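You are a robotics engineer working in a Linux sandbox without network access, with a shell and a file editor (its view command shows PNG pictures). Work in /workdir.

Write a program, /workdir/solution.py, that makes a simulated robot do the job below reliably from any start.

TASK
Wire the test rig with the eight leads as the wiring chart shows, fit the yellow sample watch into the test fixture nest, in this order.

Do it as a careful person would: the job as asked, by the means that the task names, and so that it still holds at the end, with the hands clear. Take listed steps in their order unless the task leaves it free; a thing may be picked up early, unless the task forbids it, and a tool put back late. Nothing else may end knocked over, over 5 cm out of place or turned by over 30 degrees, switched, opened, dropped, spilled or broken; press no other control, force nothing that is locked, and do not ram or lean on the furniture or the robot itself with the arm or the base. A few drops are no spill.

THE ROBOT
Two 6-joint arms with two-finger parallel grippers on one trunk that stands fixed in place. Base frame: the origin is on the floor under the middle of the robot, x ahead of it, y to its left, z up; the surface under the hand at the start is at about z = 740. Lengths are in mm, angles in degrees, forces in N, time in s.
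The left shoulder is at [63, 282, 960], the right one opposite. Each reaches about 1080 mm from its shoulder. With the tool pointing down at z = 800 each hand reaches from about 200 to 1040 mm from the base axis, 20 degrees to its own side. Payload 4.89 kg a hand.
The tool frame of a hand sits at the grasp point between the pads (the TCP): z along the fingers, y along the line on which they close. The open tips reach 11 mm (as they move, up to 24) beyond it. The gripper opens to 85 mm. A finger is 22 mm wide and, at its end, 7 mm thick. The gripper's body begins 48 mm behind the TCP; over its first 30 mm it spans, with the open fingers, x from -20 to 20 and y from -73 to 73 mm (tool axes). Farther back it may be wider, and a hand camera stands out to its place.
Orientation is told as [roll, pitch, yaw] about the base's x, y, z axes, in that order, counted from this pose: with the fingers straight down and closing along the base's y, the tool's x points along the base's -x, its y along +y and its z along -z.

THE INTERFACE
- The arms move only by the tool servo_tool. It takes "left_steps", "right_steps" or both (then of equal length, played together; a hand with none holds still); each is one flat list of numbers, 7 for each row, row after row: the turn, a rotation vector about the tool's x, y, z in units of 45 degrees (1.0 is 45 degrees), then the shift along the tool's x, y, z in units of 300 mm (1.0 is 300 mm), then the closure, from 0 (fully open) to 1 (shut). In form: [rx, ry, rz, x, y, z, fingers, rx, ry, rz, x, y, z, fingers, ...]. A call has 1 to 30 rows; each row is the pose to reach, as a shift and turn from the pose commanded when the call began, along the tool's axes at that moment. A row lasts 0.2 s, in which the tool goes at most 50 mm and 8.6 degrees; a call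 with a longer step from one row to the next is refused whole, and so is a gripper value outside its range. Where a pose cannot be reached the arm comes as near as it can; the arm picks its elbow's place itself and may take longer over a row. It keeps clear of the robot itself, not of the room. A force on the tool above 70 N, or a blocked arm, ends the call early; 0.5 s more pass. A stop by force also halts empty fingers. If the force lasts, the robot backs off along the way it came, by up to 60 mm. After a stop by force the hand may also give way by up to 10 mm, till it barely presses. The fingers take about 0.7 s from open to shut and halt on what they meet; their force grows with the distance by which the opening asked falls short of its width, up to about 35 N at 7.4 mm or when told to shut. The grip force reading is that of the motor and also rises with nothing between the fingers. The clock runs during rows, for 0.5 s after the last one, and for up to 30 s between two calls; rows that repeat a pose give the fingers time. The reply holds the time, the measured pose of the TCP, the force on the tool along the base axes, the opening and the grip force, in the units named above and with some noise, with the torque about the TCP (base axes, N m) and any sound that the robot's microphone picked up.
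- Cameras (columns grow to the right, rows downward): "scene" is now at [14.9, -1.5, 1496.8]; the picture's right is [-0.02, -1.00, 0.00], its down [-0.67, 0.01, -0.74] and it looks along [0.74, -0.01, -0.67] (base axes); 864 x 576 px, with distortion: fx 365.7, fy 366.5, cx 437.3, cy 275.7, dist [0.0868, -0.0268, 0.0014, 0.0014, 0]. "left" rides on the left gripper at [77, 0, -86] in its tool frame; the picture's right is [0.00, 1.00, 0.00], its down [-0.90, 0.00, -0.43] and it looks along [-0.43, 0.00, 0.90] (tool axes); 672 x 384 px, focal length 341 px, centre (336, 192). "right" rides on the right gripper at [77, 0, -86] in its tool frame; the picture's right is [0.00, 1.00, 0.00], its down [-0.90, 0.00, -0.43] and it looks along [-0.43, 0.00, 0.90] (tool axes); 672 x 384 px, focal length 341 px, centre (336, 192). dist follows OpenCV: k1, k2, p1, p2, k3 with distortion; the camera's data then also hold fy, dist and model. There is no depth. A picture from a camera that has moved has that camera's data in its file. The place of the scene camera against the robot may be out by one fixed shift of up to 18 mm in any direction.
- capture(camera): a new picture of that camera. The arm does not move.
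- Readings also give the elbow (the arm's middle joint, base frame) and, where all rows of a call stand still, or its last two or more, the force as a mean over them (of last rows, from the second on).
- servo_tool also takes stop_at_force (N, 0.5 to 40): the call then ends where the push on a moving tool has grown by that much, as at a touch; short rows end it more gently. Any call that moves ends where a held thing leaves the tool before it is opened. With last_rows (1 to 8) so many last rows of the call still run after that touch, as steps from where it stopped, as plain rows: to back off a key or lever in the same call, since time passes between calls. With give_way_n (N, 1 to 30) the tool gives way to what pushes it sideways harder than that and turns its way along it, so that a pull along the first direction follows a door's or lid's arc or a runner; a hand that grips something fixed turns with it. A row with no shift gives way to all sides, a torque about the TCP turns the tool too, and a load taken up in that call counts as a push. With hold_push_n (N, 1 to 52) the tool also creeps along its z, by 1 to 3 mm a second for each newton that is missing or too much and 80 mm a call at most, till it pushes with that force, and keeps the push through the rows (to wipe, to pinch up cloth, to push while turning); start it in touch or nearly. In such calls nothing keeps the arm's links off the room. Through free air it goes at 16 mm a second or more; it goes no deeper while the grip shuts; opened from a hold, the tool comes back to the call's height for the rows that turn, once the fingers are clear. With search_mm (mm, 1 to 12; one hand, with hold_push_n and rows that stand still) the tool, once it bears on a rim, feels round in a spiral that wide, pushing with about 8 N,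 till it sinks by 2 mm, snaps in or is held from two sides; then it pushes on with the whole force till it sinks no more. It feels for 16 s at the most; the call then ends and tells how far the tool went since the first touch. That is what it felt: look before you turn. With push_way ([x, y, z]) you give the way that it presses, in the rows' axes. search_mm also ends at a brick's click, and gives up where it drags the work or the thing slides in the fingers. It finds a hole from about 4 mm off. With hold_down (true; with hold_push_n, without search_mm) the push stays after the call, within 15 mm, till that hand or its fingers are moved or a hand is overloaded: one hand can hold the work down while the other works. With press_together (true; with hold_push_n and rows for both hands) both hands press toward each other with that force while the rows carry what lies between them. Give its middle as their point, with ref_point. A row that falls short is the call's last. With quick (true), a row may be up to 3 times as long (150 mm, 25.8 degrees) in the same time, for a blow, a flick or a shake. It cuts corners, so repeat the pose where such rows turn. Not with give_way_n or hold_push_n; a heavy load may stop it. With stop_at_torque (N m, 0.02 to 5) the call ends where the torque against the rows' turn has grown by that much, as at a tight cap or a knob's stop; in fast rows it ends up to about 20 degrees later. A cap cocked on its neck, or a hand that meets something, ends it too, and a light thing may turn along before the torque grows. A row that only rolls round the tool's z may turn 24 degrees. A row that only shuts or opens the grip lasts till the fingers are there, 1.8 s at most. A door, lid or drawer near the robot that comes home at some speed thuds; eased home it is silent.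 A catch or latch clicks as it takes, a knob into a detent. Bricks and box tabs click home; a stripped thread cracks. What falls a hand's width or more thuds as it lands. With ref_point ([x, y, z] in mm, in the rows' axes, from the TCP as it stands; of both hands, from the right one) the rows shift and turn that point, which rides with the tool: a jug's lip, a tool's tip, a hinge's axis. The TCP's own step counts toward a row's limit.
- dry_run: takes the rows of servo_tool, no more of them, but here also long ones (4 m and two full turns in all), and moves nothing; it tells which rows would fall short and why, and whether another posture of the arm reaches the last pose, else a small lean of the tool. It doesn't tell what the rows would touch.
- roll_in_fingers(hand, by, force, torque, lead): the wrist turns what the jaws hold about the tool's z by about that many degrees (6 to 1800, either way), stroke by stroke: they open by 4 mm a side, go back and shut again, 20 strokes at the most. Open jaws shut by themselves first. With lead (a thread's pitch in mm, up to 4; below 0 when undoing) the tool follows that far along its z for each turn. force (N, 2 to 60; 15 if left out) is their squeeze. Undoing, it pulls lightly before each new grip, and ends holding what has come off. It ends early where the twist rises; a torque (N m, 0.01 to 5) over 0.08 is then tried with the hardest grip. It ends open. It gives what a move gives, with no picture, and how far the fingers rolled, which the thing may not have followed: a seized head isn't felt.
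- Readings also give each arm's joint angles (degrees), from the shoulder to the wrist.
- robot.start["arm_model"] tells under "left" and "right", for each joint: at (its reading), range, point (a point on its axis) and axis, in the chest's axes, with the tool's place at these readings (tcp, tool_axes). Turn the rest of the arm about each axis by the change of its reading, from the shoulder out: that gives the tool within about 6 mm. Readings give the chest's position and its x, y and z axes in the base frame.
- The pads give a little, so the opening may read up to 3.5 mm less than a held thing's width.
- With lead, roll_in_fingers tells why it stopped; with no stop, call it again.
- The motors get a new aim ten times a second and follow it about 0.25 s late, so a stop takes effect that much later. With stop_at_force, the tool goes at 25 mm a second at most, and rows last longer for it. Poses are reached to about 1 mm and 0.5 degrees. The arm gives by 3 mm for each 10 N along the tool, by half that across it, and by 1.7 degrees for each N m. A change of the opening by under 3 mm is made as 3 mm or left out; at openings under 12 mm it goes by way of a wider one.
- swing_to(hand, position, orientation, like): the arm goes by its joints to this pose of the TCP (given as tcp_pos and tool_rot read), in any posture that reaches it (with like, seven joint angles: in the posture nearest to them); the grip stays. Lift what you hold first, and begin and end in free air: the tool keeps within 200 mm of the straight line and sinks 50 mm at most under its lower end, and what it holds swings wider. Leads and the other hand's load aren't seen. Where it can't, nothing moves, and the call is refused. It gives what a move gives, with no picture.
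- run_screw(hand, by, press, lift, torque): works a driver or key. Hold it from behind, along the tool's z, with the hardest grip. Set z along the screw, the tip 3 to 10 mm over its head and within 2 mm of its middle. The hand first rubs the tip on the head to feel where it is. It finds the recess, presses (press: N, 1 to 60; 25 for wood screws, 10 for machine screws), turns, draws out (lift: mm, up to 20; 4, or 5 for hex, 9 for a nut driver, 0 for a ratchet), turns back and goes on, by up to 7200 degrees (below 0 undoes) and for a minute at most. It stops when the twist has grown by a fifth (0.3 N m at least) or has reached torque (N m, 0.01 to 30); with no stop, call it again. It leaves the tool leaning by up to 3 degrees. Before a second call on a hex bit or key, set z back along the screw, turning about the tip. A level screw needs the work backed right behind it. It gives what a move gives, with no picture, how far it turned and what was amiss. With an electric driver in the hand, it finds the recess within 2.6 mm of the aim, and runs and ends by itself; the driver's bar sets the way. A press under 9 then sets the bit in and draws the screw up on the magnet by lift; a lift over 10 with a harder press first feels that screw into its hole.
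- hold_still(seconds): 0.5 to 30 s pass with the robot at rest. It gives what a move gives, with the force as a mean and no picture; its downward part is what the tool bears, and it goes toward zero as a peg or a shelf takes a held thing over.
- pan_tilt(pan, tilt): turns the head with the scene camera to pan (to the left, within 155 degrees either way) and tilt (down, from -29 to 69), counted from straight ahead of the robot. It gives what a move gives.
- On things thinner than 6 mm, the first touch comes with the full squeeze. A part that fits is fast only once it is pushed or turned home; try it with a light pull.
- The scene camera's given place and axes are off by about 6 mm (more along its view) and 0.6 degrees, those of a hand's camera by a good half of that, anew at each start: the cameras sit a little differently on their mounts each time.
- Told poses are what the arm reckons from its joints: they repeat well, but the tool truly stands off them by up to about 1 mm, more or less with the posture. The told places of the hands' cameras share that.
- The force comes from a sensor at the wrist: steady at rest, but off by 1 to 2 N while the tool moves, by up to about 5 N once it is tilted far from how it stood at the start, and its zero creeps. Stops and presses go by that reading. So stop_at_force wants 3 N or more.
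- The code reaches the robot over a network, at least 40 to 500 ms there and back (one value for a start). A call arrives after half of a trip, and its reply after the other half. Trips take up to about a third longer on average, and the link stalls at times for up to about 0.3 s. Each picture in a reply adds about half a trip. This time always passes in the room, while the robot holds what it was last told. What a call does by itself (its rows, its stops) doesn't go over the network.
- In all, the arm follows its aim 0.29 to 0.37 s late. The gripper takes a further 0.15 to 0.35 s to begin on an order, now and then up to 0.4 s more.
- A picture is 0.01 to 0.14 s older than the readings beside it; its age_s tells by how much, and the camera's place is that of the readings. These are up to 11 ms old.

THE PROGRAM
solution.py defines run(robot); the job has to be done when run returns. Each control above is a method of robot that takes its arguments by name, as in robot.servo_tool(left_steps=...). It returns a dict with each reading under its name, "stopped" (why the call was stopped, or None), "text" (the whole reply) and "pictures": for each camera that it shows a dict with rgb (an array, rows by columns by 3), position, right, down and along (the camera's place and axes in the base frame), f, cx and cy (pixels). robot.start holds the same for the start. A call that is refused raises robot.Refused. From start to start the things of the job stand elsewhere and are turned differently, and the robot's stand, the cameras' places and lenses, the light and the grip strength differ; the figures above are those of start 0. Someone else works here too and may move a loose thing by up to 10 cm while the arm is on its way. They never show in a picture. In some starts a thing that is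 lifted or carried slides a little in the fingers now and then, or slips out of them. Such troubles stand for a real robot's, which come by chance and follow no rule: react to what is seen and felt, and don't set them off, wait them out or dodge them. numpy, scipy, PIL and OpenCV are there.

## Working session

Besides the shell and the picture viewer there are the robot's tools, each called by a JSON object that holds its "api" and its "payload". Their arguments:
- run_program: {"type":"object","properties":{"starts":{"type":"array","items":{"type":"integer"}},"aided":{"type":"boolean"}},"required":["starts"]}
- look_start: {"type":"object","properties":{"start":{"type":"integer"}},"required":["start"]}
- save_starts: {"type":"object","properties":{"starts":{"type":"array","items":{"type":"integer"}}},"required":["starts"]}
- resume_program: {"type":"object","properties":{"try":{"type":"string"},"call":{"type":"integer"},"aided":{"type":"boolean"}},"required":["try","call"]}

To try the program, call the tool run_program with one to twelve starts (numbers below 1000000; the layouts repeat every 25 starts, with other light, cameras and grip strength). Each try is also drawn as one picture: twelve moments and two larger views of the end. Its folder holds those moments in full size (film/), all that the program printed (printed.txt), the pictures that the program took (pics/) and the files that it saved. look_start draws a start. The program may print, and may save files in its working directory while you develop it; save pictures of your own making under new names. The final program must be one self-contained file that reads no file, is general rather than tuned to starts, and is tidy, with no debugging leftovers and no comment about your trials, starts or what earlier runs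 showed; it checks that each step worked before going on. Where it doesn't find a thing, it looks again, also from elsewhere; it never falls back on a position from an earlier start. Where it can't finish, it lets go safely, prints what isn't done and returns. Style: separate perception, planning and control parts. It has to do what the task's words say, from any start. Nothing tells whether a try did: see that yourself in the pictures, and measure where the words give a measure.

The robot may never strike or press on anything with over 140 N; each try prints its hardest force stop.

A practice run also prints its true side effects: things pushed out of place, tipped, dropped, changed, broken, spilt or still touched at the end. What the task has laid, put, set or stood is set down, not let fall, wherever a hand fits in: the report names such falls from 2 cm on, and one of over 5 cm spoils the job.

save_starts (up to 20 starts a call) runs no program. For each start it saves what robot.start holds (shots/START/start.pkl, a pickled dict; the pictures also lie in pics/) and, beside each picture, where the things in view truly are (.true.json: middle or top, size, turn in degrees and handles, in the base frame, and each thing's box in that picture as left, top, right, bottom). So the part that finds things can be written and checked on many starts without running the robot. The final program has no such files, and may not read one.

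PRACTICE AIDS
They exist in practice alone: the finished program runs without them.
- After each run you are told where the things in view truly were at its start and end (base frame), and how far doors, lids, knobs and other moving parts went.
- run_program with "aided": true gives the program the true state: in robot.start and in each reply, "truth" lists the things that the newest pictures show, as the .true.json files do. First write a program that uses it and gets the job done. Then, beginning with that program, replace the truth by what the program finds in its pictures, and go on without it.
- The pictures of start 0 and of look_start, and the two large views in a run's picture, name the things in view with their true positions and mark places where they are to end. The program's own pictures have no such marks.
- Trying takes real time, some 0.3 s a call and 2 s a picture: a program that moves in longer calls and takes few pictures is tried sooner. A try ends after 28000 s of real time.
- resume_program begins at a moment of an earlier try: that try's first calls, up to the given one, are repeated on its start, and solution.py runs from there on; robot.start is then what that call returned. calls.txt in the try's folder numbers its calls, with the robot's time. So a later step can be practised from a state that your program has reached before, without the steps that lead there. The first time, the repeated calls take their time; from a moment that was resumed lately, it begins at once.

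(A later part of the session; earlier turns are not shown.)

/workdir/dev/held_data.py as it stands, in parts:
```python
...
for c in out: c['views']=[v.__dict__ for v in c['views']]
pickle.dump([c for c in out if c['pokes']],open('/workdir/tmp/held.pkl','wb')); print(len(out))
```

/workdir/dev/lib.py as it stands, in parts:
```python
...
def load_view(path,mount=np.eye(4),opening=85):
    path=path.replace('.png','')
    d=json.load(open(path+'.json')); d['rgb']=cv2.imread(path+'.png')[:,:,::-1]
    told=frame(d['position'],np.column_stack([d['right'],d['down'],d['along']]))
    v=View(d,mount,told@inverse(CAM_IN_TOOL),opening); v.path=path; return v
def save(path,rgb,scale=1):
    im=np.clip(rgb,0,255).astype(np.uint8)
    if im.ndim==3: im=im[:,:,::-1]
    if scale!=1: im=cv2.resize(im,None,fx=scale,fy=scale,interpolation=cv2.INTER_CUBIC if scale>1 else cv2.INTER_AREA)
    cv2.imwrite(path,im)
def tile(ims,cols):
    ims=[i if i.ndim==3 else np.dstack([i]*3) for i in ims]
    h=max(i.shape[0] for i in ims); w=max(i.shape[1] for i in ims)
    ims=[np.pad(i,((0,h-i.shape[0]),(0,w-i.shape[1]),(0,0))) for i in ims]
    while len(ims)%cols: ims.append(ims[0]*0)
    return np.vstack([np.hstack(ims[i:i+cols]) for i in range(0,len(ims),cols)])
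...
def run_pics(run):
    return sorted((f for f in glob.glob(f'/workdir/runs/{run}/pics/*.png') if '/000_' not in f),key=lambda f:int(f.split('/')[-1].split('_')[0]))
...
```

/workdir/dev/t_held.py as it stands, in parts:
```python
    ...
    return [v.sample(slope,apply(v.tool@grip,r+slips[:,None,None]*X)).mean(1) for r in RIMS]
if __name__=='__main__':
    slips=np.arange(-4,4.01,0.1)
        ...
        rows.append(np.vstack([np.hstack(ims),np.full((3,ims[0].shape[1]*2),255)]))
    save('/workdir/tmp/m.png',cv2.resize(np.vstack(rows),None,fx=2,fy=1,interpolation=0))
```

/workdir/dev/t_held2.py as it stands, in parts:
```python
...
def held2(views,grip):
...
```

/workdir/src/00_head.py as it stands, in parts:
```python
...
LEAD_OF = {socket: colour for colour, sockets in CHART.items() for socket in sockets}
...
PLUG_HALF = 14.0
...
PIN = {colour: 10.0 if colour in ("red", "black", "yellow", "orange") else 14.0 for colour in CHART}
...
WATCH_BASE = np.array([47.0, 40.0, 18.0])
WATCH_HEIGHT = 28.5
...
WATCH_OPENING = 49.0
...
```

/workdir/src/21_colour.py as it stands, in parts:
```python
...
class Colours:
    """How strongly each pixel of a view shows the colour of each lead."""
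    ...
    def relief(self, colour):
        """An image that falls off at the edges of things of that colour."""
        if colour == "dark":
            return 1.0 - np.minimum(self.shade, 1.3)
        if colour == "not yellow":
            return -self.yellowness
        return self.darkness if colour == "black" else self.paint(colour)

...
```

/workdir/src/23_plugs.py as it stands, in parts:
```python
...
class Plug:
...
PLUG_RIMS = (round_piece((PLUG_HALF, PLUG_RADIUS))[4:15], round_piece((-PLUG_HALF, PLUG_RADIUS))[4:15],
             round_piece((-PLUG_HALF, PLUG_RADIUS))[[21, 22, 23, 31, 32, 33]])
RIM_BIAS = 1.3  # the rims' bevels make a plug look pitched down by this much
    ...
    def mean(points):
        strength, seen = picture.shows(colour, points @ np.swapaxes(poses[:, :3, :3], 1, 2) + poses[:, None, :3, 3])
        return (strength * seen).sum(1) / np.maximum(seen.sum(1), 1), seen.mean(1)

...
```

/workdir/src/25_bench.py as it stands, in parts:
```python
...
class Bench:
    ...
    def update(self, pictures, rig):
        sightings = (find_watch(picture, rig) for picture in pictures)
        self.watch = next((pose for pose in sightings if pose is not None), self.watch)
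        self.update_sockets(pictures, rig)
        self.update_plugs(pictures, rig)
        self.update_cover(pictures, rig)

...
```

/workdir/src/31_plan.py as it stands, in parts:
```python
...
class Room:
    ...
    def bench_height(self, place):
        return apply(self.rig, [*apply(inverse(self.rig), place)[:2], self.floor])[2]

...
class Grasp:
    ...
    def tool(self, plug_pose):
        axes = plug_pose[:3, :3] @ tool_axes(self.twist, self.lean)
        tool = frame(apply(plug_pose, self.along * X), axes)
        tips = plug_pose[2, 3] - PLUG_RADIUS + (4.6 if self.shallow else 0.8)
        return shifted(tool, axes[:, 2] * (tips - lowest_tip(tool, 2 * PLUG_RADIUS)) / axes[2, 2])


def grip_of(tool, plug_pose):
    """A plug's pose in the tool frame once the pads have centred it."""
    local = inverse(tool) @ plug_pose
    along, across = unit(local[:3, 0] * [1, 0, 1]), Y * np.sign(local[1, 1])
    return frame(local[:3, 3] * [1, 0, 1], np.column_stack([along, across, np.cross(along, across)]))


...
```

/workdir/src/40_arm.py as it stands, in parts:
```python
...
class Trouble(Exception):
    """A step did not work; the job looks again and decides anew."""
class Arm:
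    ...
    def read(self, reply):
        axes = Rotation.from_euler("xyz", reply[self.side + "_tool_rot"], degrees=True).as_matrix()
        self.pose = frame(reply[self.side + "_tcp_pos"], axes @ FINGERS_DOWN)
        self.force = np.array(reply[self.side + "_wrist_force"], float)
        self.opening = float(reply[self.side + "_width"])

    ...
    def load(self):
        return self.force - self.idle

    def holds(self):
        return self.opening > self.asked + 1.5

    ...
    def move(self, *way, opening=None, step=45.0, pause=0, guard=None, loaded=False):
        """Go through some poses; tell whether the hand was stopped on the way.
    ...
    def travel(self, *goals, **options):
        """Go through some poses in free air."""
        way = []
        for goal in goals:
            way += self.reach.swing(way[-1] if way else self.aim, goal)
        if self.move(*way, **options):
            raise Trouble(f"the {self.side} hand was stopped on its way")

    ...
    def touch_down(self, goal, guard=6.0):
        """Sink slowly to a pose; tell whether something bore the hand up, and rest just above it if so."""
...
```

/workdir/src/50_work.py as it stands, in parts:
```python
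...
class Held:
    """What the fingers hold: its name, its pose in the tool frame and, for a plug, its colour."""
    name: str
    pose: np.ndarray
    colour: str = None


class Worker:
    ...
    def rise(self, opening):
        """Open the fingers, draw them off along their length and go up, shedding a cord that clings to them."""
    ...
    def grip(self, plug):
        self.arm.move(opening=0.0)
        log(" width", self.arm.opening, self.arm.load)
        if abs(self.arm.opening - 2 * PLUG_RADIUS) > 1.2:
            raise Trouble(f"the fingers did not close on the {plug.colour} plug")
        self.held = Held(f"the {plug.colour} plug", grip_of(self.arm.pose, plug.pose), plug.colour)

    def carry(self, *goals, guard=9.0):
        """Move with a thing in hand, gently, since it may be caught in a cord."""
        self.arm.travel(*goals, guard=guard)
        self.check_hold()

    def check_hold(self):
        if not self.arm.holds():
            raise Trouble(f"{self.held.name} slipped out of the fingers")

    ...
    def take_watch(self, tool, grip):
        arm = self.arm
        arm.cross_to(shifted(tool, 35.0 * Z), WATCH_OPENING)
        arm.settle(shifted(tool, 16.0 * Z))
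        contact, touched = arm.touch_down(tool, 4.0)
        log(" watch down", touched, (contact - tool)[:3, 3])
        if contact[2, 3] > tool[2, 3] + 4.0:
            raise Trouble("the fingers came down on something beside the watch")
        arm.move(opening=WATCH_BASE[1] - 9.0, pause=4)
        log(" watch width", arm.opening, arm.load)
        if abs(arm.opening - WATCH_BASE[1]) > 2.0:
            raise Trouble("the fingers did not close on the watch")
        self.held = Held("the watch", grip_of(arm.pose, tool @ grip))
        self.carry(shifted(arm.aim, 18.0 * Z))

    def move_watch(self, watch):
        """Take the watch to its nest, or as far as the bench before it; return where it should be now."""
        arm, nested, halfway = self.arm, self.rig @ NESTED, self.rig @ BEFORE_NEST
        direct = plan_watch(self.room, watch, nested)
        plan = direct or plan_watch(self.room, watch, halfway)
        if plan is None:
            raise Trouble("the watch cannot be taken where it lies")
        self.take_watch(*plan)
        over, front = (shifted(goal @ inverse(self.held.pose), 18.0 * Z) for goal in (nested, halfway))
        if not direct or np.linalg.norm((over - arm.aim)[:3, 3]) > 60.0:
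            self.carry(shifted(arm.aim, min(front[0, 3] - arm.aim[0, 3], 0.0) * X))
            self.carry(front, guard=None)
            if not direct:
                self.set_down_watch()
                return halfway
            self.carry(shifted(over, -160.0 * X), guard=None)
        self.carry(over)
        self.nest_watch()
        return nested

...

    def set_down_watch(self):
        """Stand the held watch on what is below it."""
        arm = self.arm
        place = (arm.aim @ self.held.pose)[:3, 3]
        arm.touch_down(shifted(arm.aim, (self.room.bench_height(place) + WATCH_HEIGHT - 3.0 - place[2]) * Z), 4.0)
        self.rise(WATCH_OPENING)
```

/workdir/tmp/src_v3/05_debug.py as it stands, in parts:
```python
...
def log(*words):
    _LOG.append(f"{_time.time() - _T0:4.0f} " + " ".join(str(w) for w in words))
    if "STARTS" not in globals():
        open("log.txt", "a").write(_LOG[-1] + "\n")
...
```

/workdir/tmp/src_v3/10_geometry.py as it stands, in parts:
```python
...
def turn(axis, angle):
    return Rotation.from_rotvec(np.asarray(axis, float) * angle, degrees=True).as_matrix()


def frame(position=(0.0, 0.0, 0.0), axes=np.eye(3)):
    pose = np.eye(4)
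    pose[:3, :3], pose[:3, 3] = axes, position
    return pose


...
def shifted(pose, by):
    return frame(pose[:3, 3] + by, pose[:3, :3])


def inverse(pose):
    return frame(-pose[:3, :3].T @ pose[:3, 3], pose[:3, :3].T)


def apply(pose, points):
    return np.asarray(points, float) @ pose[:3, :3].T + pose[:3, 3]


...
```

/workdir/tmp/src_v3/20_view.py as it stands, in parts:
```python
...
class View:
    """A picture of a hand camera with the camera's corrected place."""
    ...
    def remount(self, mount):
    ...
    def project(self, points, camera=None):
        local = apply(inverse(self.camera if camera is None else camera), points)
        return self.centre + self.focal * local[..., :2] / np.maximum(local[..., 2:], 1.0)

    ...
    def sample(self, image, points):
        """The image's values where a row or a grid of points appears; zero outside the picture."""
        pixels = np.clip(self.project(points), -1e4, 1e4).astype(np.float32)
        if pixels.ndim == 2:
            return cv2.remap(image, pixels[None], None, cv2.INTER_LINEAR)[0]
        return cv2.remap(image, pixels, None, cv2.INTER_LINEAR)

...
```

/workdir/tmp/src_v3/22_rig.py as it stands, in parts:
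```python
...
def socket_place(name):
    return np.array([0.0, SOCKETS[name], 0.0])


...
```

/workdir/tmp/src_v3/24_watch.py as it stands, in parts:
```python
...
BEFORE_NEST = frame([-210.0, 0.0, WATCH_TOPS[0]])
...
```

```bash
cd /workdir && cat > dev/held_data2.py <<'EOF'
exec(open('/workdir/dev/lib.py').read())
import re
out=[]
for d in sorted(glob.glob('/workdir/runs/018_start*'))+[p for a in sys.argv[1:] for p in sorted(glob.glob(f'/workdir/runs/{a}_start*'))]:
    if not os.path.isdir(d): continue
    run=os.path.basename(d); R=run_pics(run); n=0; cur=None
    for l in open(d+'/log.txt'):
        t=l.split(None,1)[1].strip()
        if t.startswith('pic'): n+=1
        if t.startswith('PLUG'): sock=t.split('-> ')[1].rsplit(' ',2)[0]; cur=None
        if t.startswith(('REWORK','RESEAT')): sock=t.split(' ',1)[1]; cur=None
        if t.startswith('held'):
            w=t.split(); side='left' if R[n-1].endswith('left.png') else 'right'
            rig,mount=np.load(f'{d}/{side}_cal.npy'); v=load_view(R[n-1],mount,14); col=LEAD_OF[sock]
            grip=inverse(v.tool)@rig@frame(socket_place(sock)-(PLUG_HALF+PIN[col]+19)*X)
            grip=grip_of(np.eye(4),grip); grip[:3,3]=np.array(t.split('[')[1].split(']')[0].split(),float)
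            v.rgb=v.rgb.astype(np.uint8); v.clear=None
            cur=dict(run=run,n=n,col=col,sock=sock,grip=grip,view=v.__dict__,slide=float(w[-4]),pitch=float(w[-2]),score=float(w[-1]),pokes=[],push=[],rig=rig)
            out.append(cur)
        if t.startswith('poke') and cur: cur['pokes'].append(t[5:])
        if t.startswith('push') and cur: cur['push'].append(t[5:])
pickle.dump(out,open('/workdir/tmp/held2.pkl','wb')); print(len(out))
for c in out:
    if abs(c['pitch'])>=3 or abs(c['slide'])>3 or len(c['pokes'])>1 or len(c['push'])>1: print(c['run'][4:],c['n'],c['col'],c['sock'],c['slide'],c['pitch'],c['score'],len(c['pokes']),len(c['push']))
EOF
python3 dev/held_data2.py; grep -n "watch\|TROUBLE\|STOP" runs/018_start55/log.txt | tail -22; grep -n "watch\|TROUBLE\|STOP" runs/018_start35/log.txt | sed -n 1,200p | tail -22
```

```text
220
start25 59 blue fixture data 0.8 0.5 0.3 1 2
start25 91 orange meter out 1.2 1.5 0.19 1 2
start25 107 black supply - 1.2 3.5 0.37 0 0
start33 59 yellow fixture chg 0.9 1.5 0.24 1 2
start33 67 yellow supply 5 V 0.2 0.0 0.25 1 2
start33 75 orange fixture bat+ 0.2 0.0 0.24 1 2
start33 98 purple tester in 0.8 0.5 0.28 1 2
start33 114 blue fixture data 1.7 4.5 0.26 0 0
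start33 131 white fixture clk 0.7 1.5 0.32 1 2
start33 155 green fixture mic 0.2 0.5 0.21 1 2
start35 27 red meter in 1.6 4.0 0.31 0 0
start35 36 red supply + 1.2 3.5 0.36 0 0
start35 61 yellow fixture chg -0.8 4.5 0.27 0 0
start35 78 orange fixture bat+ 1.0 0.5 0.28 1 2
start35 117 blue fixture data 1.2 3.5 0.22 0 0
start35 134 green fixture mic 0.5 0.0 0.2 1 2
start35 142 green tester out 0.7 -0.5 0.22 1 2
start35 158 purple tester in 0.8 0.0 0.2 1 2
start51 89 white fixture clk 1.0 3.0 0.28 0 0
start51 137 red supply + 1.2 4.0 0.3 0 0
start51 146 red meter in 0.6 0.5 0.3 1 2
start51 162 yellow fixture chg 0.7 0.5 0.33 1 2
start53 73 white logger clk -0.8 1.5 0.2 1 2
start53 113 orange fixture bat+ 0.9 0.5 0.29 1 2
start53 129 red supply + 0.7 3.5 0.36 0 0
start53 161 black supply - 0.4 2.5 0.36 1 2
start54 27 blue fixture data 0.3 0.5 0.26 1 2
start54 43 green fixture mic -0.1 -0.5 0.2 1 2
start54 51 green tester out 0.6 -0.5 0.22 1 2
start54 67 purple tester in 0.8 -0.5 0.23 1 2
start54 136 orange meter out -2.7 -5.5 0.19 0 0
start54 137 orange meter out -1.8 -4.0 0.16 0 0
start54 138 orange meter out 3.0 24.0 0.2 0 0
start55 27 red meter in 0.8 3.0 0.33 0 0
start55 44 black fixture bat- 1.7 3.5 0.43 0 0
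start55 45 black fixture bat- -0.2 0.0 0.39 1 2
start55 77 orange fixture bat+ 3.7 12.5 0.18 0 0
start55 78 orange fixture bat+ -2.6 -10.5 0.28 0 0
start55 79 orange fixture bat+ 0.9 0.0 0.2 1 2
start55 110 white logger clk 0.2 1.5 0.29 1 2
start55 126 blue logger data 0.4 0.0 0.23 1 2
start55 134 purple tester in -1.4 10.5 0.22 0 0
start55 135 purple tester in 0.2 0.0 0.17 3 8
start55 136 purple tester in 5.9 -23.0 0.17 0 0
start55 137 purple tester in 11.9 -20.5 0.25 0 0
start55 153 purple tester in 1.1 3.0 0.25 0 0
start56 35 orange meter out 1.3 4.0 0.19 0 0
start56 36 orange meter out -2.7 -3.5 0.23 0 0
start56 45 white logger clk 0.5 1.5 0.29 1 2
start56 116 purple tester in 1.3 1.5 0.25 1 2
start57 106 blue logger data 0.1 0.5 0.27 1 2
start59 35 red supply + 1.1 -2.5 0.29 1 2
start59 59 yellow fixture chg 1.3 1.0 0.24 1 2
start59 99 white fixture clk 0.7 4.5 0.23 0 0
start59 108 blue logger data 2.1 6.5 0.19 0 0
start59 109 blue logger data -0.4 0.0 0.22 1 2
start61 66 red supply + 1.3 -2.0 0.28 1 2
start61 113 black supply - 0.1 -4.5 0.25 0 0
start61 114 black supply - 2.1 14.5 0.24 0 0
start61 115 black supply - -1.8 -10.0 0.27 1 1
start61 131 yellow supply 5 V -0.3 -1.0 0.26 1 2
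395:1724   STOP stopped in row 4 (right hand): the force on the tool changed by as much as was asked; the  [ 796.9 -359.   786. ] [-0.1  0.3  1.1]
539:2148 watch 0.97 [806.1 489.7 768.9]
552:2152 watch 1.0 [806.2 489.1 768.9]
554:2154 watch 0.95 [805.8 488.8 768.9]
556:2154  watch at (array([-93.1, 504.1,  -2.1]), 96)
557:2159  watch down False [0.4 0.3 0.3]
558:2161  watch width 40.0 [0. 0. 0.]
559:2166   STOP stopped in row 4 (left hand): the held thing left the tool; the commanded pose is now the  [691.9 493.3 787.3] [0.9 0.  1.2]
560:2166 TROUBLE the left hand was stopped on its way
561:2167   STOP stopped in row 3 (left hand): the force on the tool changed by as much as was asked; the c [691.7 493.4 787.3] [0.8 0.2 2.1]
568:2181 watch 0.99 [692.7 489.1 768.9]
594:2197 watch 0.98 [692.6 488.2 768.9]
596:2199 watch 0.96 [692.2 488.5 768.9]
598:2199  watch at (array([-206.6,  503.5,   -2.1]), 96)
599:2204  watch down False [0.4 0.6 0.2]
600:2206  watch width 40.0 [0. 0. 0.]
603:2220  watch held [ 0.7 -0.1 -0.4] 0.54
604:2224   STOP stopped in row 7 (left hand): the force on the tool changed by as much as was asked; the c [928.  -15.1 839.5] [-0.2  0.   1.3]
605:2225  watch set (0.0, 0.0) True [-0.3 -0.3 -0.3]
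607:2233 watch 0.87 [933.1 -14.8 839.2]
609:2235 watch 0.77 [933.6 -14.4 839.2]
611:2235  watch at (array([33.9,  0. , 67.6]), 1)
73: 325 watch 0.93 [777.  346.2 768.8]
97: 486 watch 0.88 [777.  346.  768.8]
108: 506   STOP stopped in row 11 (left hand): the force on the tool changed by as much as was asked; the  [698.4 249.5 765.7] [-0.5 -0.1  2. ]
121: 566 watch 0.96 [776.5 346.3 768.8]
137: 618   STOP stopped in row 10 (left hand): the force on the tool changed by as much as was asked; the  [ 641.1  308.8 1069.3] [-0.6 -0.8 -2.5]
151: 733 watch 0.88 [777.3 345.8 768.8]
164: 751   STOP stopped in row 11 (left hand): the force on the tool changed by as much as was asked; the  [734.7 263.  769. ] [-1.1 -0.7  2.1]
177: 801 watch 0.94 [776.9 346.3 768.8]
208: 913 watch 0.91 [777.4 346.1 768.8]
235: 986 watch 0.91 [777.3 346.2 768.8]
395:1688   STOP stopped in row 10 (right hand): the force on the tool changed by as much as was asked; the [ 767.9 -409.5  765. ] [ 0.3 -0.1 -0.5]
425:1759   STOP stopped in row 11 (right hand): the force on the tool changed by as much as was asked; the [ 681.1 -465.7  765.3] [ 0.5 -0.3  0.4]
457:1884   STOP stopped in row 11 (right hand): the force on the tool changed by as much as was asked; the [ 767.6 -413.2  765.4] [ 0.4 -0.1  0.6]
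501:1969 watch 0.93 [776.8 346.3 768.8]
514:1973 watch 0.99 [777.2 346.  768.8]
516:1976 watch 0.89 [777.6 345.9 768.8]
518:1976  watch at (array([-122.8,  410.8,   -1.3]), 115)
519:1980  watch down False [ 0.  -0.7 -0.3]
520:1982  watch width 40.0 [0. 0. 0.]
522:1998   STOP stopped in row 3 (left hand): the force on the tool changed by as much as was asked; the c [867.3 -65.8 857.3] [ 0.4 -0.1  0.1]
523:1998 TROUBLE the left hand was stopped on its way
524:2000   STOP stopped in row 3 (left hand): the force on the tool changed by as much as was asked; the c [866.9 -66.  856.8] [-1.   0.1  0.4]
```

```bash
cd /workdir && ls runs/018_start35 && sed -n 636,647p runs/018_start35/calls.txt | cut -c1-260; echo; grep -l "left the tool" runs/0*/log.txt | while read f; do echo $f; grep -B4 "left the tool" $f | cut -c1-170 | tail -5; done | tail -60
```

```text
calls.txt
covers.png
film
film.png
left_cal.npy
log.txt
pics
printed.txt
right_cal.npy
solution.py
636 1539.6 s capture
637 1544.6 s servo_tool
638 1545.8 s servo_tool
639 1548.2 s servo_tool
640 1550.4 s servo_tool
641 1551.9 s servo_tool
642 1556.3 s servo_tool
643 1560.3 s servo_tool
644 1562.0 s servo_tool
645 1567.1 s servo_tool
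646 1568.3 s servo_tool
647 1569.3 s servo_tool

runs/012_start30/log.txt
2280 survey right yel(671,328,176) yel(674,372,176) gaps {'fixture mic': np.float64(4.4)} 14 hidden {'fixture mic'}
2280 PRESS fixture mic
2311    heard: snap
2311  shoulder 6.0 gap -0.2 [-15.9  -0.1   1.4]
2317   STOP stopped in row 2 (right hand): the held thing left the tool; the commanded pose is now the [854.7 -98.9 790.7] [ 0.   0.  -0.5]
runs/012_start34/log.txt
 519  width 13.9 [0. 0. 0.]
 555   STOP stopped in row 18 (right hand): the held thing left the tool; the commanded pose is now th [ 795.9 -276.9  821.3] [-0.4 -0.4 -0.1]
 555 TROUBLE the right hand was stopped on its way
 555  lay [ 760.6 -184.7  765.7]
 564   STOP stopped in row 3 (right hand): the held thing left the tool; the commanded pose is now the [ 782.5 -242.2  820.4] [-0.2 -0.1  0.3]
runs/014_start33/log.txt
1604 PRESS fixture data
1614  shoulder 6.0 gap 5.8 [-33.3  -5.2   6.5]
1616  shoulder 10.0 gap 5.4 [-45.   -5.    7.8]
1619  shoulder 14.0 gap 5.4 [-57.3  -7.4   8.8]
1623   STOP stopped in row 4 (right hand): the held thing left the tool; the commanded pose is now the [848.4 -14.9 790.7] [ 0.1  0.1 -0.3]
runs/018_start55/log.txt
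2154  tilt [-1.1 -0.1] 1.0
2154  watch at (array([-93.1, 504.1,  -2.1]), 96)
2159  watch down False [0.4 0.3 0.3]
2161  watch width 40.0 [0. 0. 0.]
2166   STOP stopped in row 4 (left hand): the held thing left the tool; the commanded pose is now the  [691.9 493.3 787.3] [0.9 0.  1.2]
```

```bash
cd /workdir && cp -r src tmp/src_v4 && python3 - <<'EOF'
import re
p='src/50_work.py'; s=open(p).read()
s=s.replace('''    """What the fingers hold: its name, its pose in the tool frame and, for a plug, its colour."""
    name: str
    pose: np.ndarray
''','''    """What the fingers hold: its name, its pose in the tool frame, its width and, for a plug, its colour."""
    name: str
    pose: np.ndarray
    width: float
''')
s=s.replace('''grip_of(self.arm.pose, plug.pose), plug.colour)''','''grip_of(self.arm.pose, plug.pose), self.arm.opening, plug.colour)''')
s=s.replace('''        if not self.arm.holds():
            raise Trouble(f"{self.held.name} slipped out of the fingers")''','''        if abs(self.arm.opening - self.held.width) > 2.0:
            raise Trouble(f"{self.held.name} has slipped")''')
s=s.replace('''arm.move(opening=WATCH_BASE[1] - 9.0, pause=4)''','''arm.move(opening=WATCH_BASE[1] - 11.0, pause=4)''')
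s=s.replace('''Held("the watch", grip_of(arm.pose, tool @ grip))''','''Held("the watch", grip_of(arm.pose, tool @ grip), arm.opening)''')
s=s.replace('''        over, front = (shifted(goal @ inverse(self.held.pose), 18.0 * Z) for goal in (nested, halfway))
''','''        over = shifted(nested @ inverse(self.held.pose), 25.0 * Z)
        front = shifted(halfway @ inverse(self.held.pose), 18.0 * Z)
''')
s=s.replace('''self.carry(shifted(over, -160.0 * X), guard=None)''','''self.carry(shifted(over, -65.0 * X), guard=None)''')
a=s.index('    def set_down_watch')
s=s[:a]+'''    def set_down_watch(self):
        """Stand the held watch on the bench, clear of the rig; it may hang lower than it was taken."""
        arm = self.arm
        place = (arm.aim @ self.held.pose)[:3, 3]
        way = (self.room.bench_height(place) + WATCH_HEIGHT - place[2]) * Z
        if way[2] < -40.0:
            way = (self.rig @ BEFORE_NEST)[:3, 3] - place
            legs = (8.0 * Z, way * [1, 1, 0] + 8.0 * Z, way + 30.0 * Z)
            goal = shifted(arm.aim, way)
            arm.travel(*(shifted(arm.aim, leg) for leg in legs), guard=12.0)
        else:
            goal = shifted(arm.aim, way)
        arm.touch_down(shifted(goal, -3.0 * Z), 4.0)
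        self.rise(WATCH_OPENING)
'''
s=s.replace('''        way = (self.room.bench_height(place) + WATCH_HEIGHT - place[2]) * Z
        if way[2] < -40.0:
            way = (self.rig @ BEFORE_NEST)[:3, 3] - place
            legs = (8.0 * Z, way * [1, 1, 0] + 8.0 * Z, way + 30.0 * Z)
            goal = shifted(arm.aim, way)
            arm.travel(*(shifted(arm.aim, leg) for leg in legs), guard=12.0)
        else:
            goal = shifted(arm.aim, way)
        arm.touch_down(shifted(goal, -3.0 * Z), 4.0)
''','''        start, way = arm.aim, (self.room.bench_height(place) + WATCH_HEIGHT - place[2]) * Z
        if way[2] < -40.0:
            way = (self.rig @ BEFORE_NEST)[:3, 3] - place
            arm.travel(*(shifted(start, leg) for leg in (8.0 * Z, way * [1, 1, 0] + 8.0 * Z, way + 30.0 * Z)), guard=12.0)
        arm.touch_down(shifted(start, way - 3.0 * Z), 4.0)
''')
open(p,'w').write(s)
EOF
cat dev/x_watch.py; cat dev/x_stall.py; cat dev/build.sh
```

```text
def run(robot):
    job = Job(robot)
    job.VIEWS = {"left": (260.0, 390.0, 520.0), "right": ()}
    views = [View(robot.start["pictures"][side], np.eye(4), arm.pose, arm.opening) for side, arm in job.arms.items()]
    job.use("left")
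    job.workers["left"] = Worker(job.arms["left"], find_rig(views), job.bench)
    job.survey("left")
    job.fit_watch()
    job.finish()
    print(job.nested)


def run(robot):
    rig, mount = np.array([[[0.9999998879207862, 0.00047345364209899326, -2.5222885483714643e-07, 899.9068238800082], [-0.0004734536421014697, 0.999999320302397, -0.0010654747264330323, -64.95415301352192], [-2.522242063963493e-07, 0.0010654747264341325, 0.9999994323816107, 769.8703637683601], [0.0, 0.0, 0.0, 1.0]], [[0.9999785201203524, -0.005560627862307417, -0.0034696852432545148, -2.5811942323668218], [0.00556150827241338, 0.9999845048890188, 0.00024414667731327756, -1.6604301046186103], [0.0034682738712802424, -0.0002634381162550631, 0.9999939508200602, -2.602149768150841], [0.0, 0.0, 0.0, 1.0]]])
    arm, right = Arm(robot, "left"), Arm(robot, "right"); arm.asked = 31.0
    print(arm.pose[:3, 3], arm.opening, arm.force, robot.start["left_grasp_force"])
    arm.look()
    right.cross_to(rig @ frame([-60.0, -130.0, 110.0], tool_axes(80.0, 45.0)), 85.0)
    right.look()
#!/bin/bash
# usage: build.sh [extra files]  -> solution.py
cd /workdir; cat src/[0-9]*.py "$@" > solution.py; python3 -m py_compile solution.py && rm -rf __pycache__
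```

```bash
cd /workdir && cat > dev/v_held.py <<'EOF'
exec(open('/workdir/dev/lib.py').read())
D=pickle.load(open('/workdir/tmp/held2.pkl','rb'))
def mk(d):
    v=View.__new__(View); v.__dict__.update(d); v.rgb=v.rgb.astype(np.float32); return v
def crop(c,marks=(),k=4):
    v=mk(c['view']); base=v.tool@c['grip']; ctr=np.round(v.project(apply(base,[[0,0,0]]))[0]).astype(int)
    x0,y0=ctr[0]-40,ctr[1]-70
    im=cv2.resize(v.rgb[max(y0,0):y0+115,x0:x0+80],None,fx=k,fy=k,interpolation=cv2.INTER_CUBIC); y0=max(y0,0)
    im=np.ascontiguousarray(np.clip(im,0,255).astype(np.uint8))
    for (slide,pitch),col in marks:
        for r in PLUG_RIMS:
            for p in v.project(apply(base@frame(slide*X,turn(Y,RIM_BIAS-pitch)),r)):
                cv2.circle(im,(int((p[0]-x0+.5)*k),int((p[1]-y0+.5)*k)),1,col,-1)
    cv2.putText(im,f"{c['run'][9:]}:{c['n']} "+' | '.join(f'{m[0][0]:.1f} {m[0][1]:.1f}' for m in marks),(3,14),0,.45,(0,255,255),1)
    return im
def pick(*names): return [c for nm in names for c in D if f"{c['run'][9:]}:{c['n']}"==nm]
if __name__=='__main__':
    save('/workdir/tmp/m.png',tile([crop(c,[((c['slide'],c['pitch']),(0,255,0))]) for c in pick(*sys.argv[1:])],5))
EOF
python3 dev/v_held.py 54:136 54:137 55:77 55:78 56:35 61:113 61:114 61:115 55:134 55:135
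```

```text
(no output)
```

View /workdir/tmp/m.png

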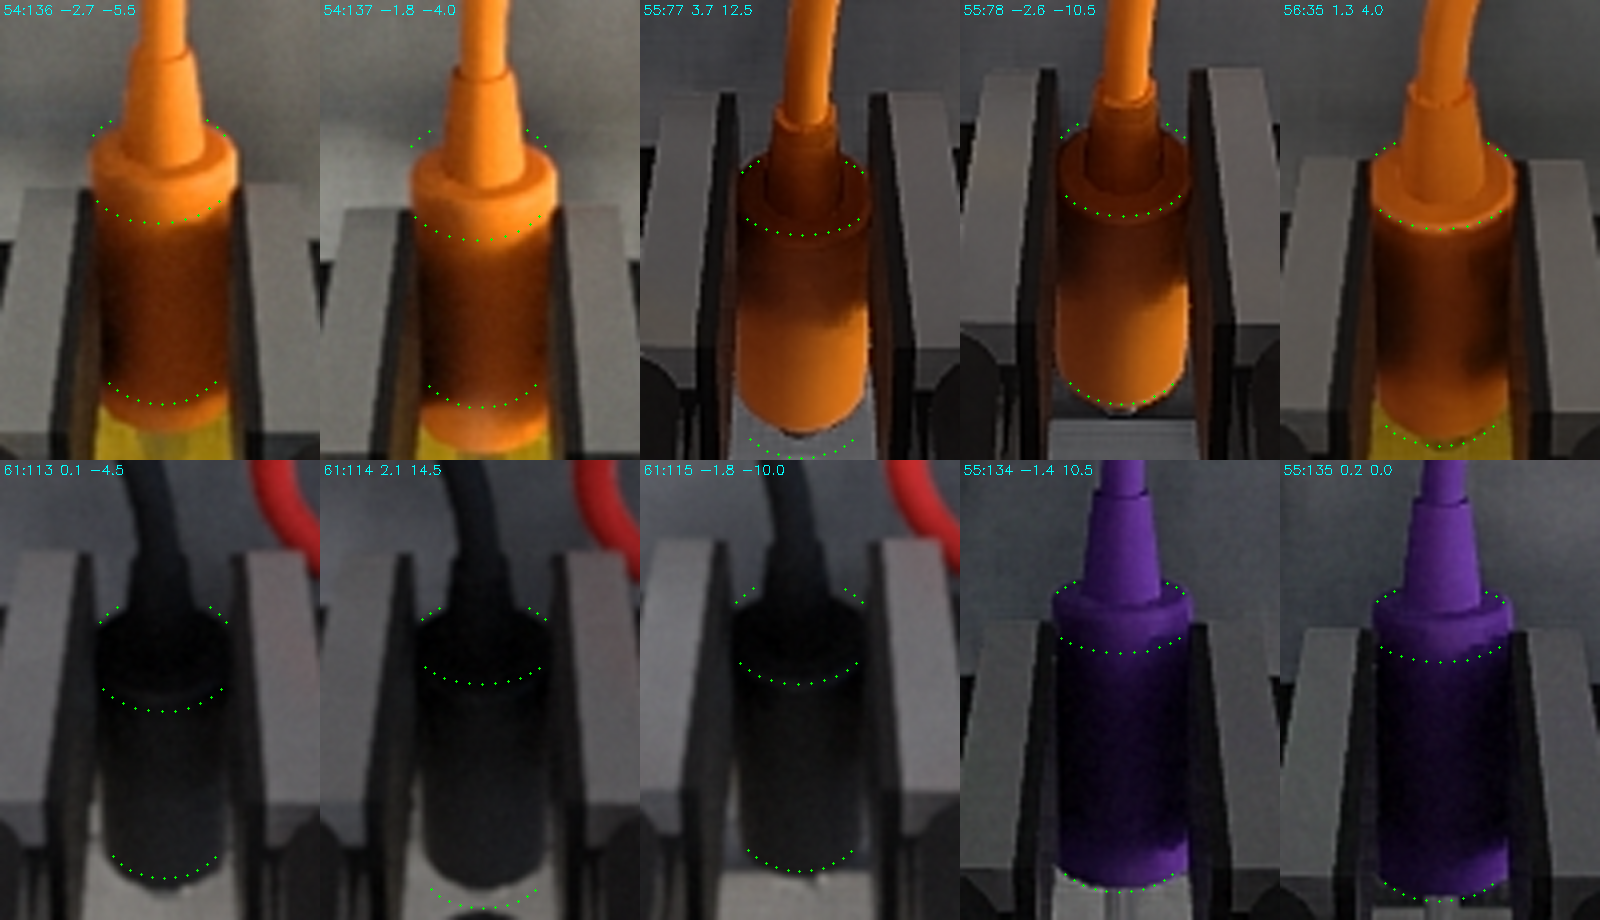

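```bash
cd /workdir && cat > dev/t_held3.py <<'EOF'
__name__='x'
exec(open('/workdir/dev/v_held.py').read())
D1=pickle.load(open('/workdir/tmp/held.pkl','rb'))
first=[]
for i,c in enumerate(D):
    if i and D[i-1]['run']==c['run'] and D[i-1]['n']==c['n']-1: continue
    first.append(c)
slides,pitches=np.arange(-12,12,0.1),np.arange(-24,24.1,0.5)
turns=np.array([turn(Y,RIM_BIAS-p) for p in pitches])
def maps(c):
    v=mk(c['view']); v.remount(inverse(v.told)@v.camera); P=Colours(v,c['rig'])
    slope=cv2.Sobel(np.log(cv2.GaussianBlur(v.rgb,(0,0),0.6)+20),cv2.CV_32F,0,1,scale=.125)
    own=cv2.Sobel(P.relief(c['col']).astype(np.float32),cv2.CV_32F,0,1,scale=.125)
    out=[]
    for r in PLUG_RIMS:
        pts=apply(v.tool@c['grip'],((r@np.swapaxes(turns,1,2))[:,None]+slides[:,None,None]*X).reshape(-1,len(r),3))
        out.append(np.dstack([v.sample(slope,pts).mean(1).reshape(len(pitches),-1,3),v.sample(own,pts).mean(1).reshape(len(pitches),-1)]).astype(np.float16))
    return out
for c in first: c['maps']=maps(c)
pickle.dump(first,open('/workdir/tmp/held3.pkl','wb')); print(len(first))
save('/workdir/tmp/m.png',tile([crop(c,[((0.7,0),(0,255,0))]) for c in pick('54:136','55:77','56:35','61:113','55:134','59:108','35:61','33:114','59:99','35:27')],5))
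EOF
python3 dev/t_held3.py
```

```text
195
```

View /workdir/tmp/m.png

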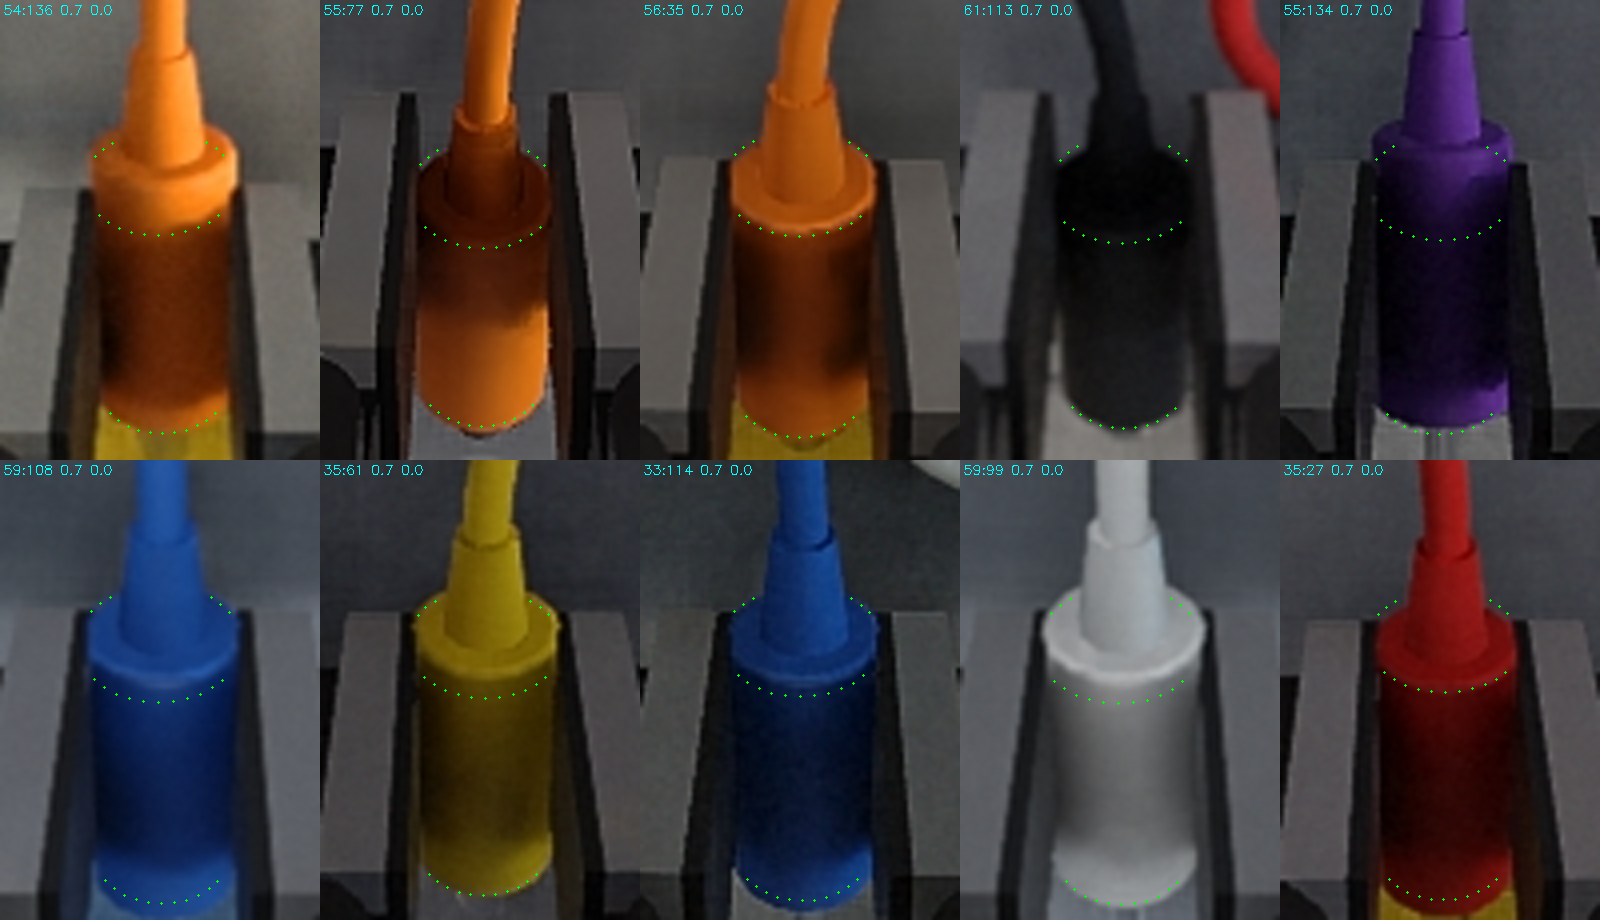

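```bash
cd /workdir && grep -n "" runs/018_start54/log.txt | awk -F: '/PLUG orange/{f=1} f' | grep -v " pic " | grep -B14 -A8 "pitch -5.5" | cut -c1-170 | head -40; cat > dev/t_held4.py <<'EOF'
import pickle, numpy as np
np.set_printoptions(suppress=True, precision=2, linewidth=200)
D=pickle.load(open('/workdir/tmp/held3.pkl','rb'))
slides,pitches=np.arange(-12,12,0.1),np.arange(-24,24.1,0.5)
def best(s):
    i,j=np.unravel_index(np.argmax(s),s.shape); return slides[j],pitches[i],s.max()
def parts(c):
    m=[x.astype(np.float32) for x in c['maps']]
    return [np.linalg.norm(x[...,:3],axis=-1) for x in m],[np.maximum(-m[0][...,3],0),np.maximum(m[2][...,3],0)]
def old(c):
    g,o=parts(c); return np.cbrt((g[0]+.02)*(g[1]+.02)*(g[2]+.02))
def own(c,floor=.02,w=1,sig=99):
    g,o=parts(c)
    if c['col']=='white': o=[g[0],g[2]]
    return np.cbrt((o[0]+.02)*(g[1]+floor)**w*(o[1]+.02))*np.exp(-.5*(pitches[:,None]/sig)**2)
def both(c,floor=.02,w=1,sig=99):
    g,o=parts(c)
    if c['col']=='white': o=[g[0],g[2]]
    return np.cbrt(np.sqrt((o[0]+.02)*(g[0]+.02)*(o[1]+.02)*(g[2]+.02))*(g[1]+floor)**w)*np.exp(-.5*(pitches[:,None]/sig)**2)
def sil(c): return own(c,w=0)
F=[old,own,both,sil,lambda c:own(c,w=.5),lambda c:both(c,w=.5)]
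R=np.array([[best(f(c)) for f in F] for c in D])
for c,r in zip(D,R):
    if np.ptp(r[[0,1,2,4,5],1])>3.5 or np.abs(r[:3,1]).max()>5: print(c['run'][9:],c['n'],c['col'][:4],' | '.join(f'{x[0]:5.1f} {x[1]:5.1f}' for x in r))
print(np.percentile(R[:,:,1],[2,10,50,90,98],axis=0).T)
for col in ('red','black','yellow','orange','blue','white','green','purple'):
    m=np.array([c['col']==col for c in D]); print(col,np.median(R[m][:,:,1],0),np.percentile(R[m][:,:,1],84,axis=0)-np.percentile(R[m][:,:,1],16,axis=0))
EOF
python3 dev/t_held4.py
```

```text
370:1550 seating supply 5 V 0.88 -0.6
371:1550 seating fixture chg 0.86 -1.8
372:1550 seating fixture data 0.98 -1.0
373:1550 seating fixture clk 0.91 0.7
374:1552 survey left red(701,-182,-81) red(658,155,107) ora(764,194,168) ora(784,171,115) gaps {} 12
375:1552 needs {'red': ([], ['ora']), 'ora': ([], [])}
376:1552 PLUG orange [784.3 170.7 747.3] 115 -> meter out left 5.4
377:1557   astray [-0.   0.7 -2.1] [-0.1  0.3 -0.3]
379:1558  seen [778.6 165.9 747.3] 131 0.77 moved [-5.7 -4.8  0. ]
380:1558  grasp Grasp(twist=0.0, lean=10.0, along=0.0, opening=18.0, shallow=False, direct=True, cost=1.63) False []
382:1560  fit [ 0.3 -0.4  6.2] height 6.2 pitch 3.8 0.81
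383:1566  down False tips 7.1 [0.3 0.1 0.1]
384:1574  width 14.1 [0. 0. 0.]
385:1633  tail to [686.2 -20.1 747.2] -124 0.36
387:1684  held [-0.1  0.  20.9] slide -2.7 pitch -5.5 0.19
389:1687  held [ 2.6  0.  20.4] slide -1.8 pitch -4.0 0.16
391:1689  held [ 4.3  0.  19.9] slide 3.0 pitch 24.0 0.2
392:1689 TROUBLE the orange plug sits badly in the fingers
393:1703   STOP stopped in row 11 (left hand): the force on the tool changed by as much as was asked; the  [818.6 178.3 772.8] [ 0.7 -0.6  1.3]
399:1720 watch 0.9 [682.3 450.8 768.9]
400:1720 seating supply - 0.94 -0.2
401:1720 seating fixture bat- 0.99 -0.5
402:1720 seating supply 5 V 0.91 -0.3
33 114 blue   1.2   5.0 |   1.3   5.5 |   1.2   5.0 |   1.0   8.5 |   1.2   5.5 |   1.2   5.0
51 137 red   1.8   4.5 |   2.0   5.5 |   1.8   4.5 |   1.8   7.0 |   2.0   5.5 |   1.8   4.5
54 136 oran  -1.8  -5.0 |  -1.0  15.5 |  -0.4   7.0 |  -0.5   9.5 |  -0.6  10.0 |  -0.4   7.0
55 77 oran   3.6  19.5 |   1.9   0.5 |   1.9   0.5 |   1.8   1.0 |   1.9   0.5 |   1.8   0.5
55 134 purp  -1.8  10.5 |  -2.0  11.0 |  -1.9  11.0 |  -2.0  11.0 |  -2.0  11.0 |  -1.9  11.0
59 108 blue   1.5   7.0 |   1.7   8.5 |   1.6   7.5 |   1.4  11.0 |   1.6   9.0 |   1.6   8.0
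61 113 blac   1.0  -0.5 |   1.5  -4.5 |   1.5  -4.5 |   1.4  -3.0 |   1.6  -4.0 |   1.5  -4.0
[[-1.62 -0.5   0.5   2.5   4.56]
 [-1.06 -0.5   1.    2.5   5.5 ]
 [-1.18 -0.5   0.5   2.5   4.56]
 [-3.   -2.    1.    3.8   8.5 ]
 [-1.5  -0.5   1.    2.5   5.5 ]
 [-1.18 -0.5   0.5   2.5   4.56]]
red [0.5  0.25 0.   0.   0.5  0.25] [4.   3.5  3.66 4.16 3.5  3.5 ]
black [ 0.    0.    0.   -2.   -0.5  -0.25] [1.32 1.32 1.32 2.   1.5  1.32]
yellow [0.  1.5 1.  2.5 1.5 1. ] [2.16 1.   1.16 2.   1.16 1.5 ]
orange [0.5 1.5 1.5 2.  1.5 1.5] [1.58 1.58 1.5  3.   1.58 1.58]
blue [0.   1.   1.   1.25 1.   0.5 ] [0.98 1.98 1.48 3.98 1.98 1.48]
white [1.5 1.5 1.5 1.5 1.5 1.5] [1.5  1.5  1.5  2.16 1.5  1.5 ]
green [0.  0.5 0.5 0.  0.5 0. ] [1.   1.5  1.   0.82 1.5  1.  ]
purple [0.  0.5 0.  0.  0.5 0. ] [1.   1.   0.58 2.16 1.08 1.08]
```

```bash
cd /workdir && cat >> dev/t_held4.py <<'EOF'
print('----')
def mix(c,k=.25,w=1):
    g,o=parts(c)
    return np.cbrt((o[0]+k*g[0]+.02)*(g[1]+.02)**w*(o[1]+k*g[2]+.02))
F=[own,lambda c:mix(c,0),lambda c:mix(c,.1),mix,lambda c:mix(c,.5)]
R=np.array([[best(f(c)) for f in F] for c in D])
for c,r in zip(D,R):
    if np.ptp(r[:,1])>2.5 or np.abs(r[:,1]).max()>5: print(c['run'][9:],c['n'],c['col'][:4],' | '.join(f'{x[0]:5.1f} {x[1]:5.1f} {x[2]:.2f}' for x in r))
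print(np.percentile(R[:,:,1],[2,10,50,90,98],axis=0).T); print(np.percentile(R[:,:,2],[0,2,10,50],axis=0).T)
for col in ('red','black','yellow','orange','blue','white','green','purple'):
    m=np.array([c['col']==col for c in D]); print(col,np.median(R[m][:,:,1],0),np.percentile(R[m][:,:,1],84,axis=0)-np.percentile(R[m][:,:,1],16,axis=0))
EOF
python3 dev/t_held4.py | sed -n '/----/,$p'
```

```text
----
33 114 blue   1.3   5.5 0.27 |   1.3   5.5 0.28 |   1.3   5.5 0.29 |   1.3   5.5 0.31 |   1.2   5.0 0.35
51 137 red   2.0   5.5 0.31 |   2.0   5.5 0.31 |   1.9   5.0 0.33 |   1.8   4.5 0.36 |   1.8   4.5 0.41
54 136 oran  -1.0  15.5 0.22 |  -1.0  15.5 0.23 |  -1.0  15.5 0.23 |  -1.0  15.5 0.24 |  -1.0  15.5 0.25
55 134 purp  -2.0  11.0 0.26 |  -2.0  11.5 0.26 |  -2.0  11.5 0.28 |  -2.0  11.0 0.30 |  -1.9  11.0 0.33
59 108 blue   1.7   8.5 0.18 |   1.7   8.5 0.18 |   1.7   8.5 0.19 |   1.6   8.0 0.21 |   1.5   7.5 0.23
[[-1.06 -0.5   1.    2.5   5.5 ]
 [-1.06 -0.5   1.    2.8   5.5 ]
 [-1.12 -0.5   0.5   2.8   5.06]
 [-1.12 -0.5   0.5   2.8   5.06]
 [-1.12 -0.5   0.5   2.8   4.56]]
[[0.14 0.18 0.23 0.29]
 [0.14 0.18 0.22 0.29]
 [0.16 0.19 0.23 0.31]
 [0.17 0.21 0.25 0.33]
 [0.2  0.24 0.28 0.37]]
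red [0.25 0.25 0.25 0.25 0.25] [3.5  3.5  3.66 3.66 3.66]
black [0. 0. 0. 0. 0.] [1.32 1.32 1.32 1.32 1.32]
yellow [1.5 1.5 1.5 1.5 1.5] [1.   1.   1.   0.66 0.66]
orange [1.5 1.5 1.5 1.5 1.5] [1.58 1.58 1.58 1.58 1.58]
blue [1. 1. 1. 1. 1.] [1.98 1.98 1.98 1.64 1.8 ]
white [1.5 1.5 1.5 1.5 1.5] [1.5  1.58 1.58 1.58 1.58]
green [0.5 0.5 0.5 0.5 0.5] [1.5 1.5 1.  1.  1. ]
purple [0.5 0.5 0.5 0.5 0.5] [1.   1.   0.58 0.58 0.66]
```

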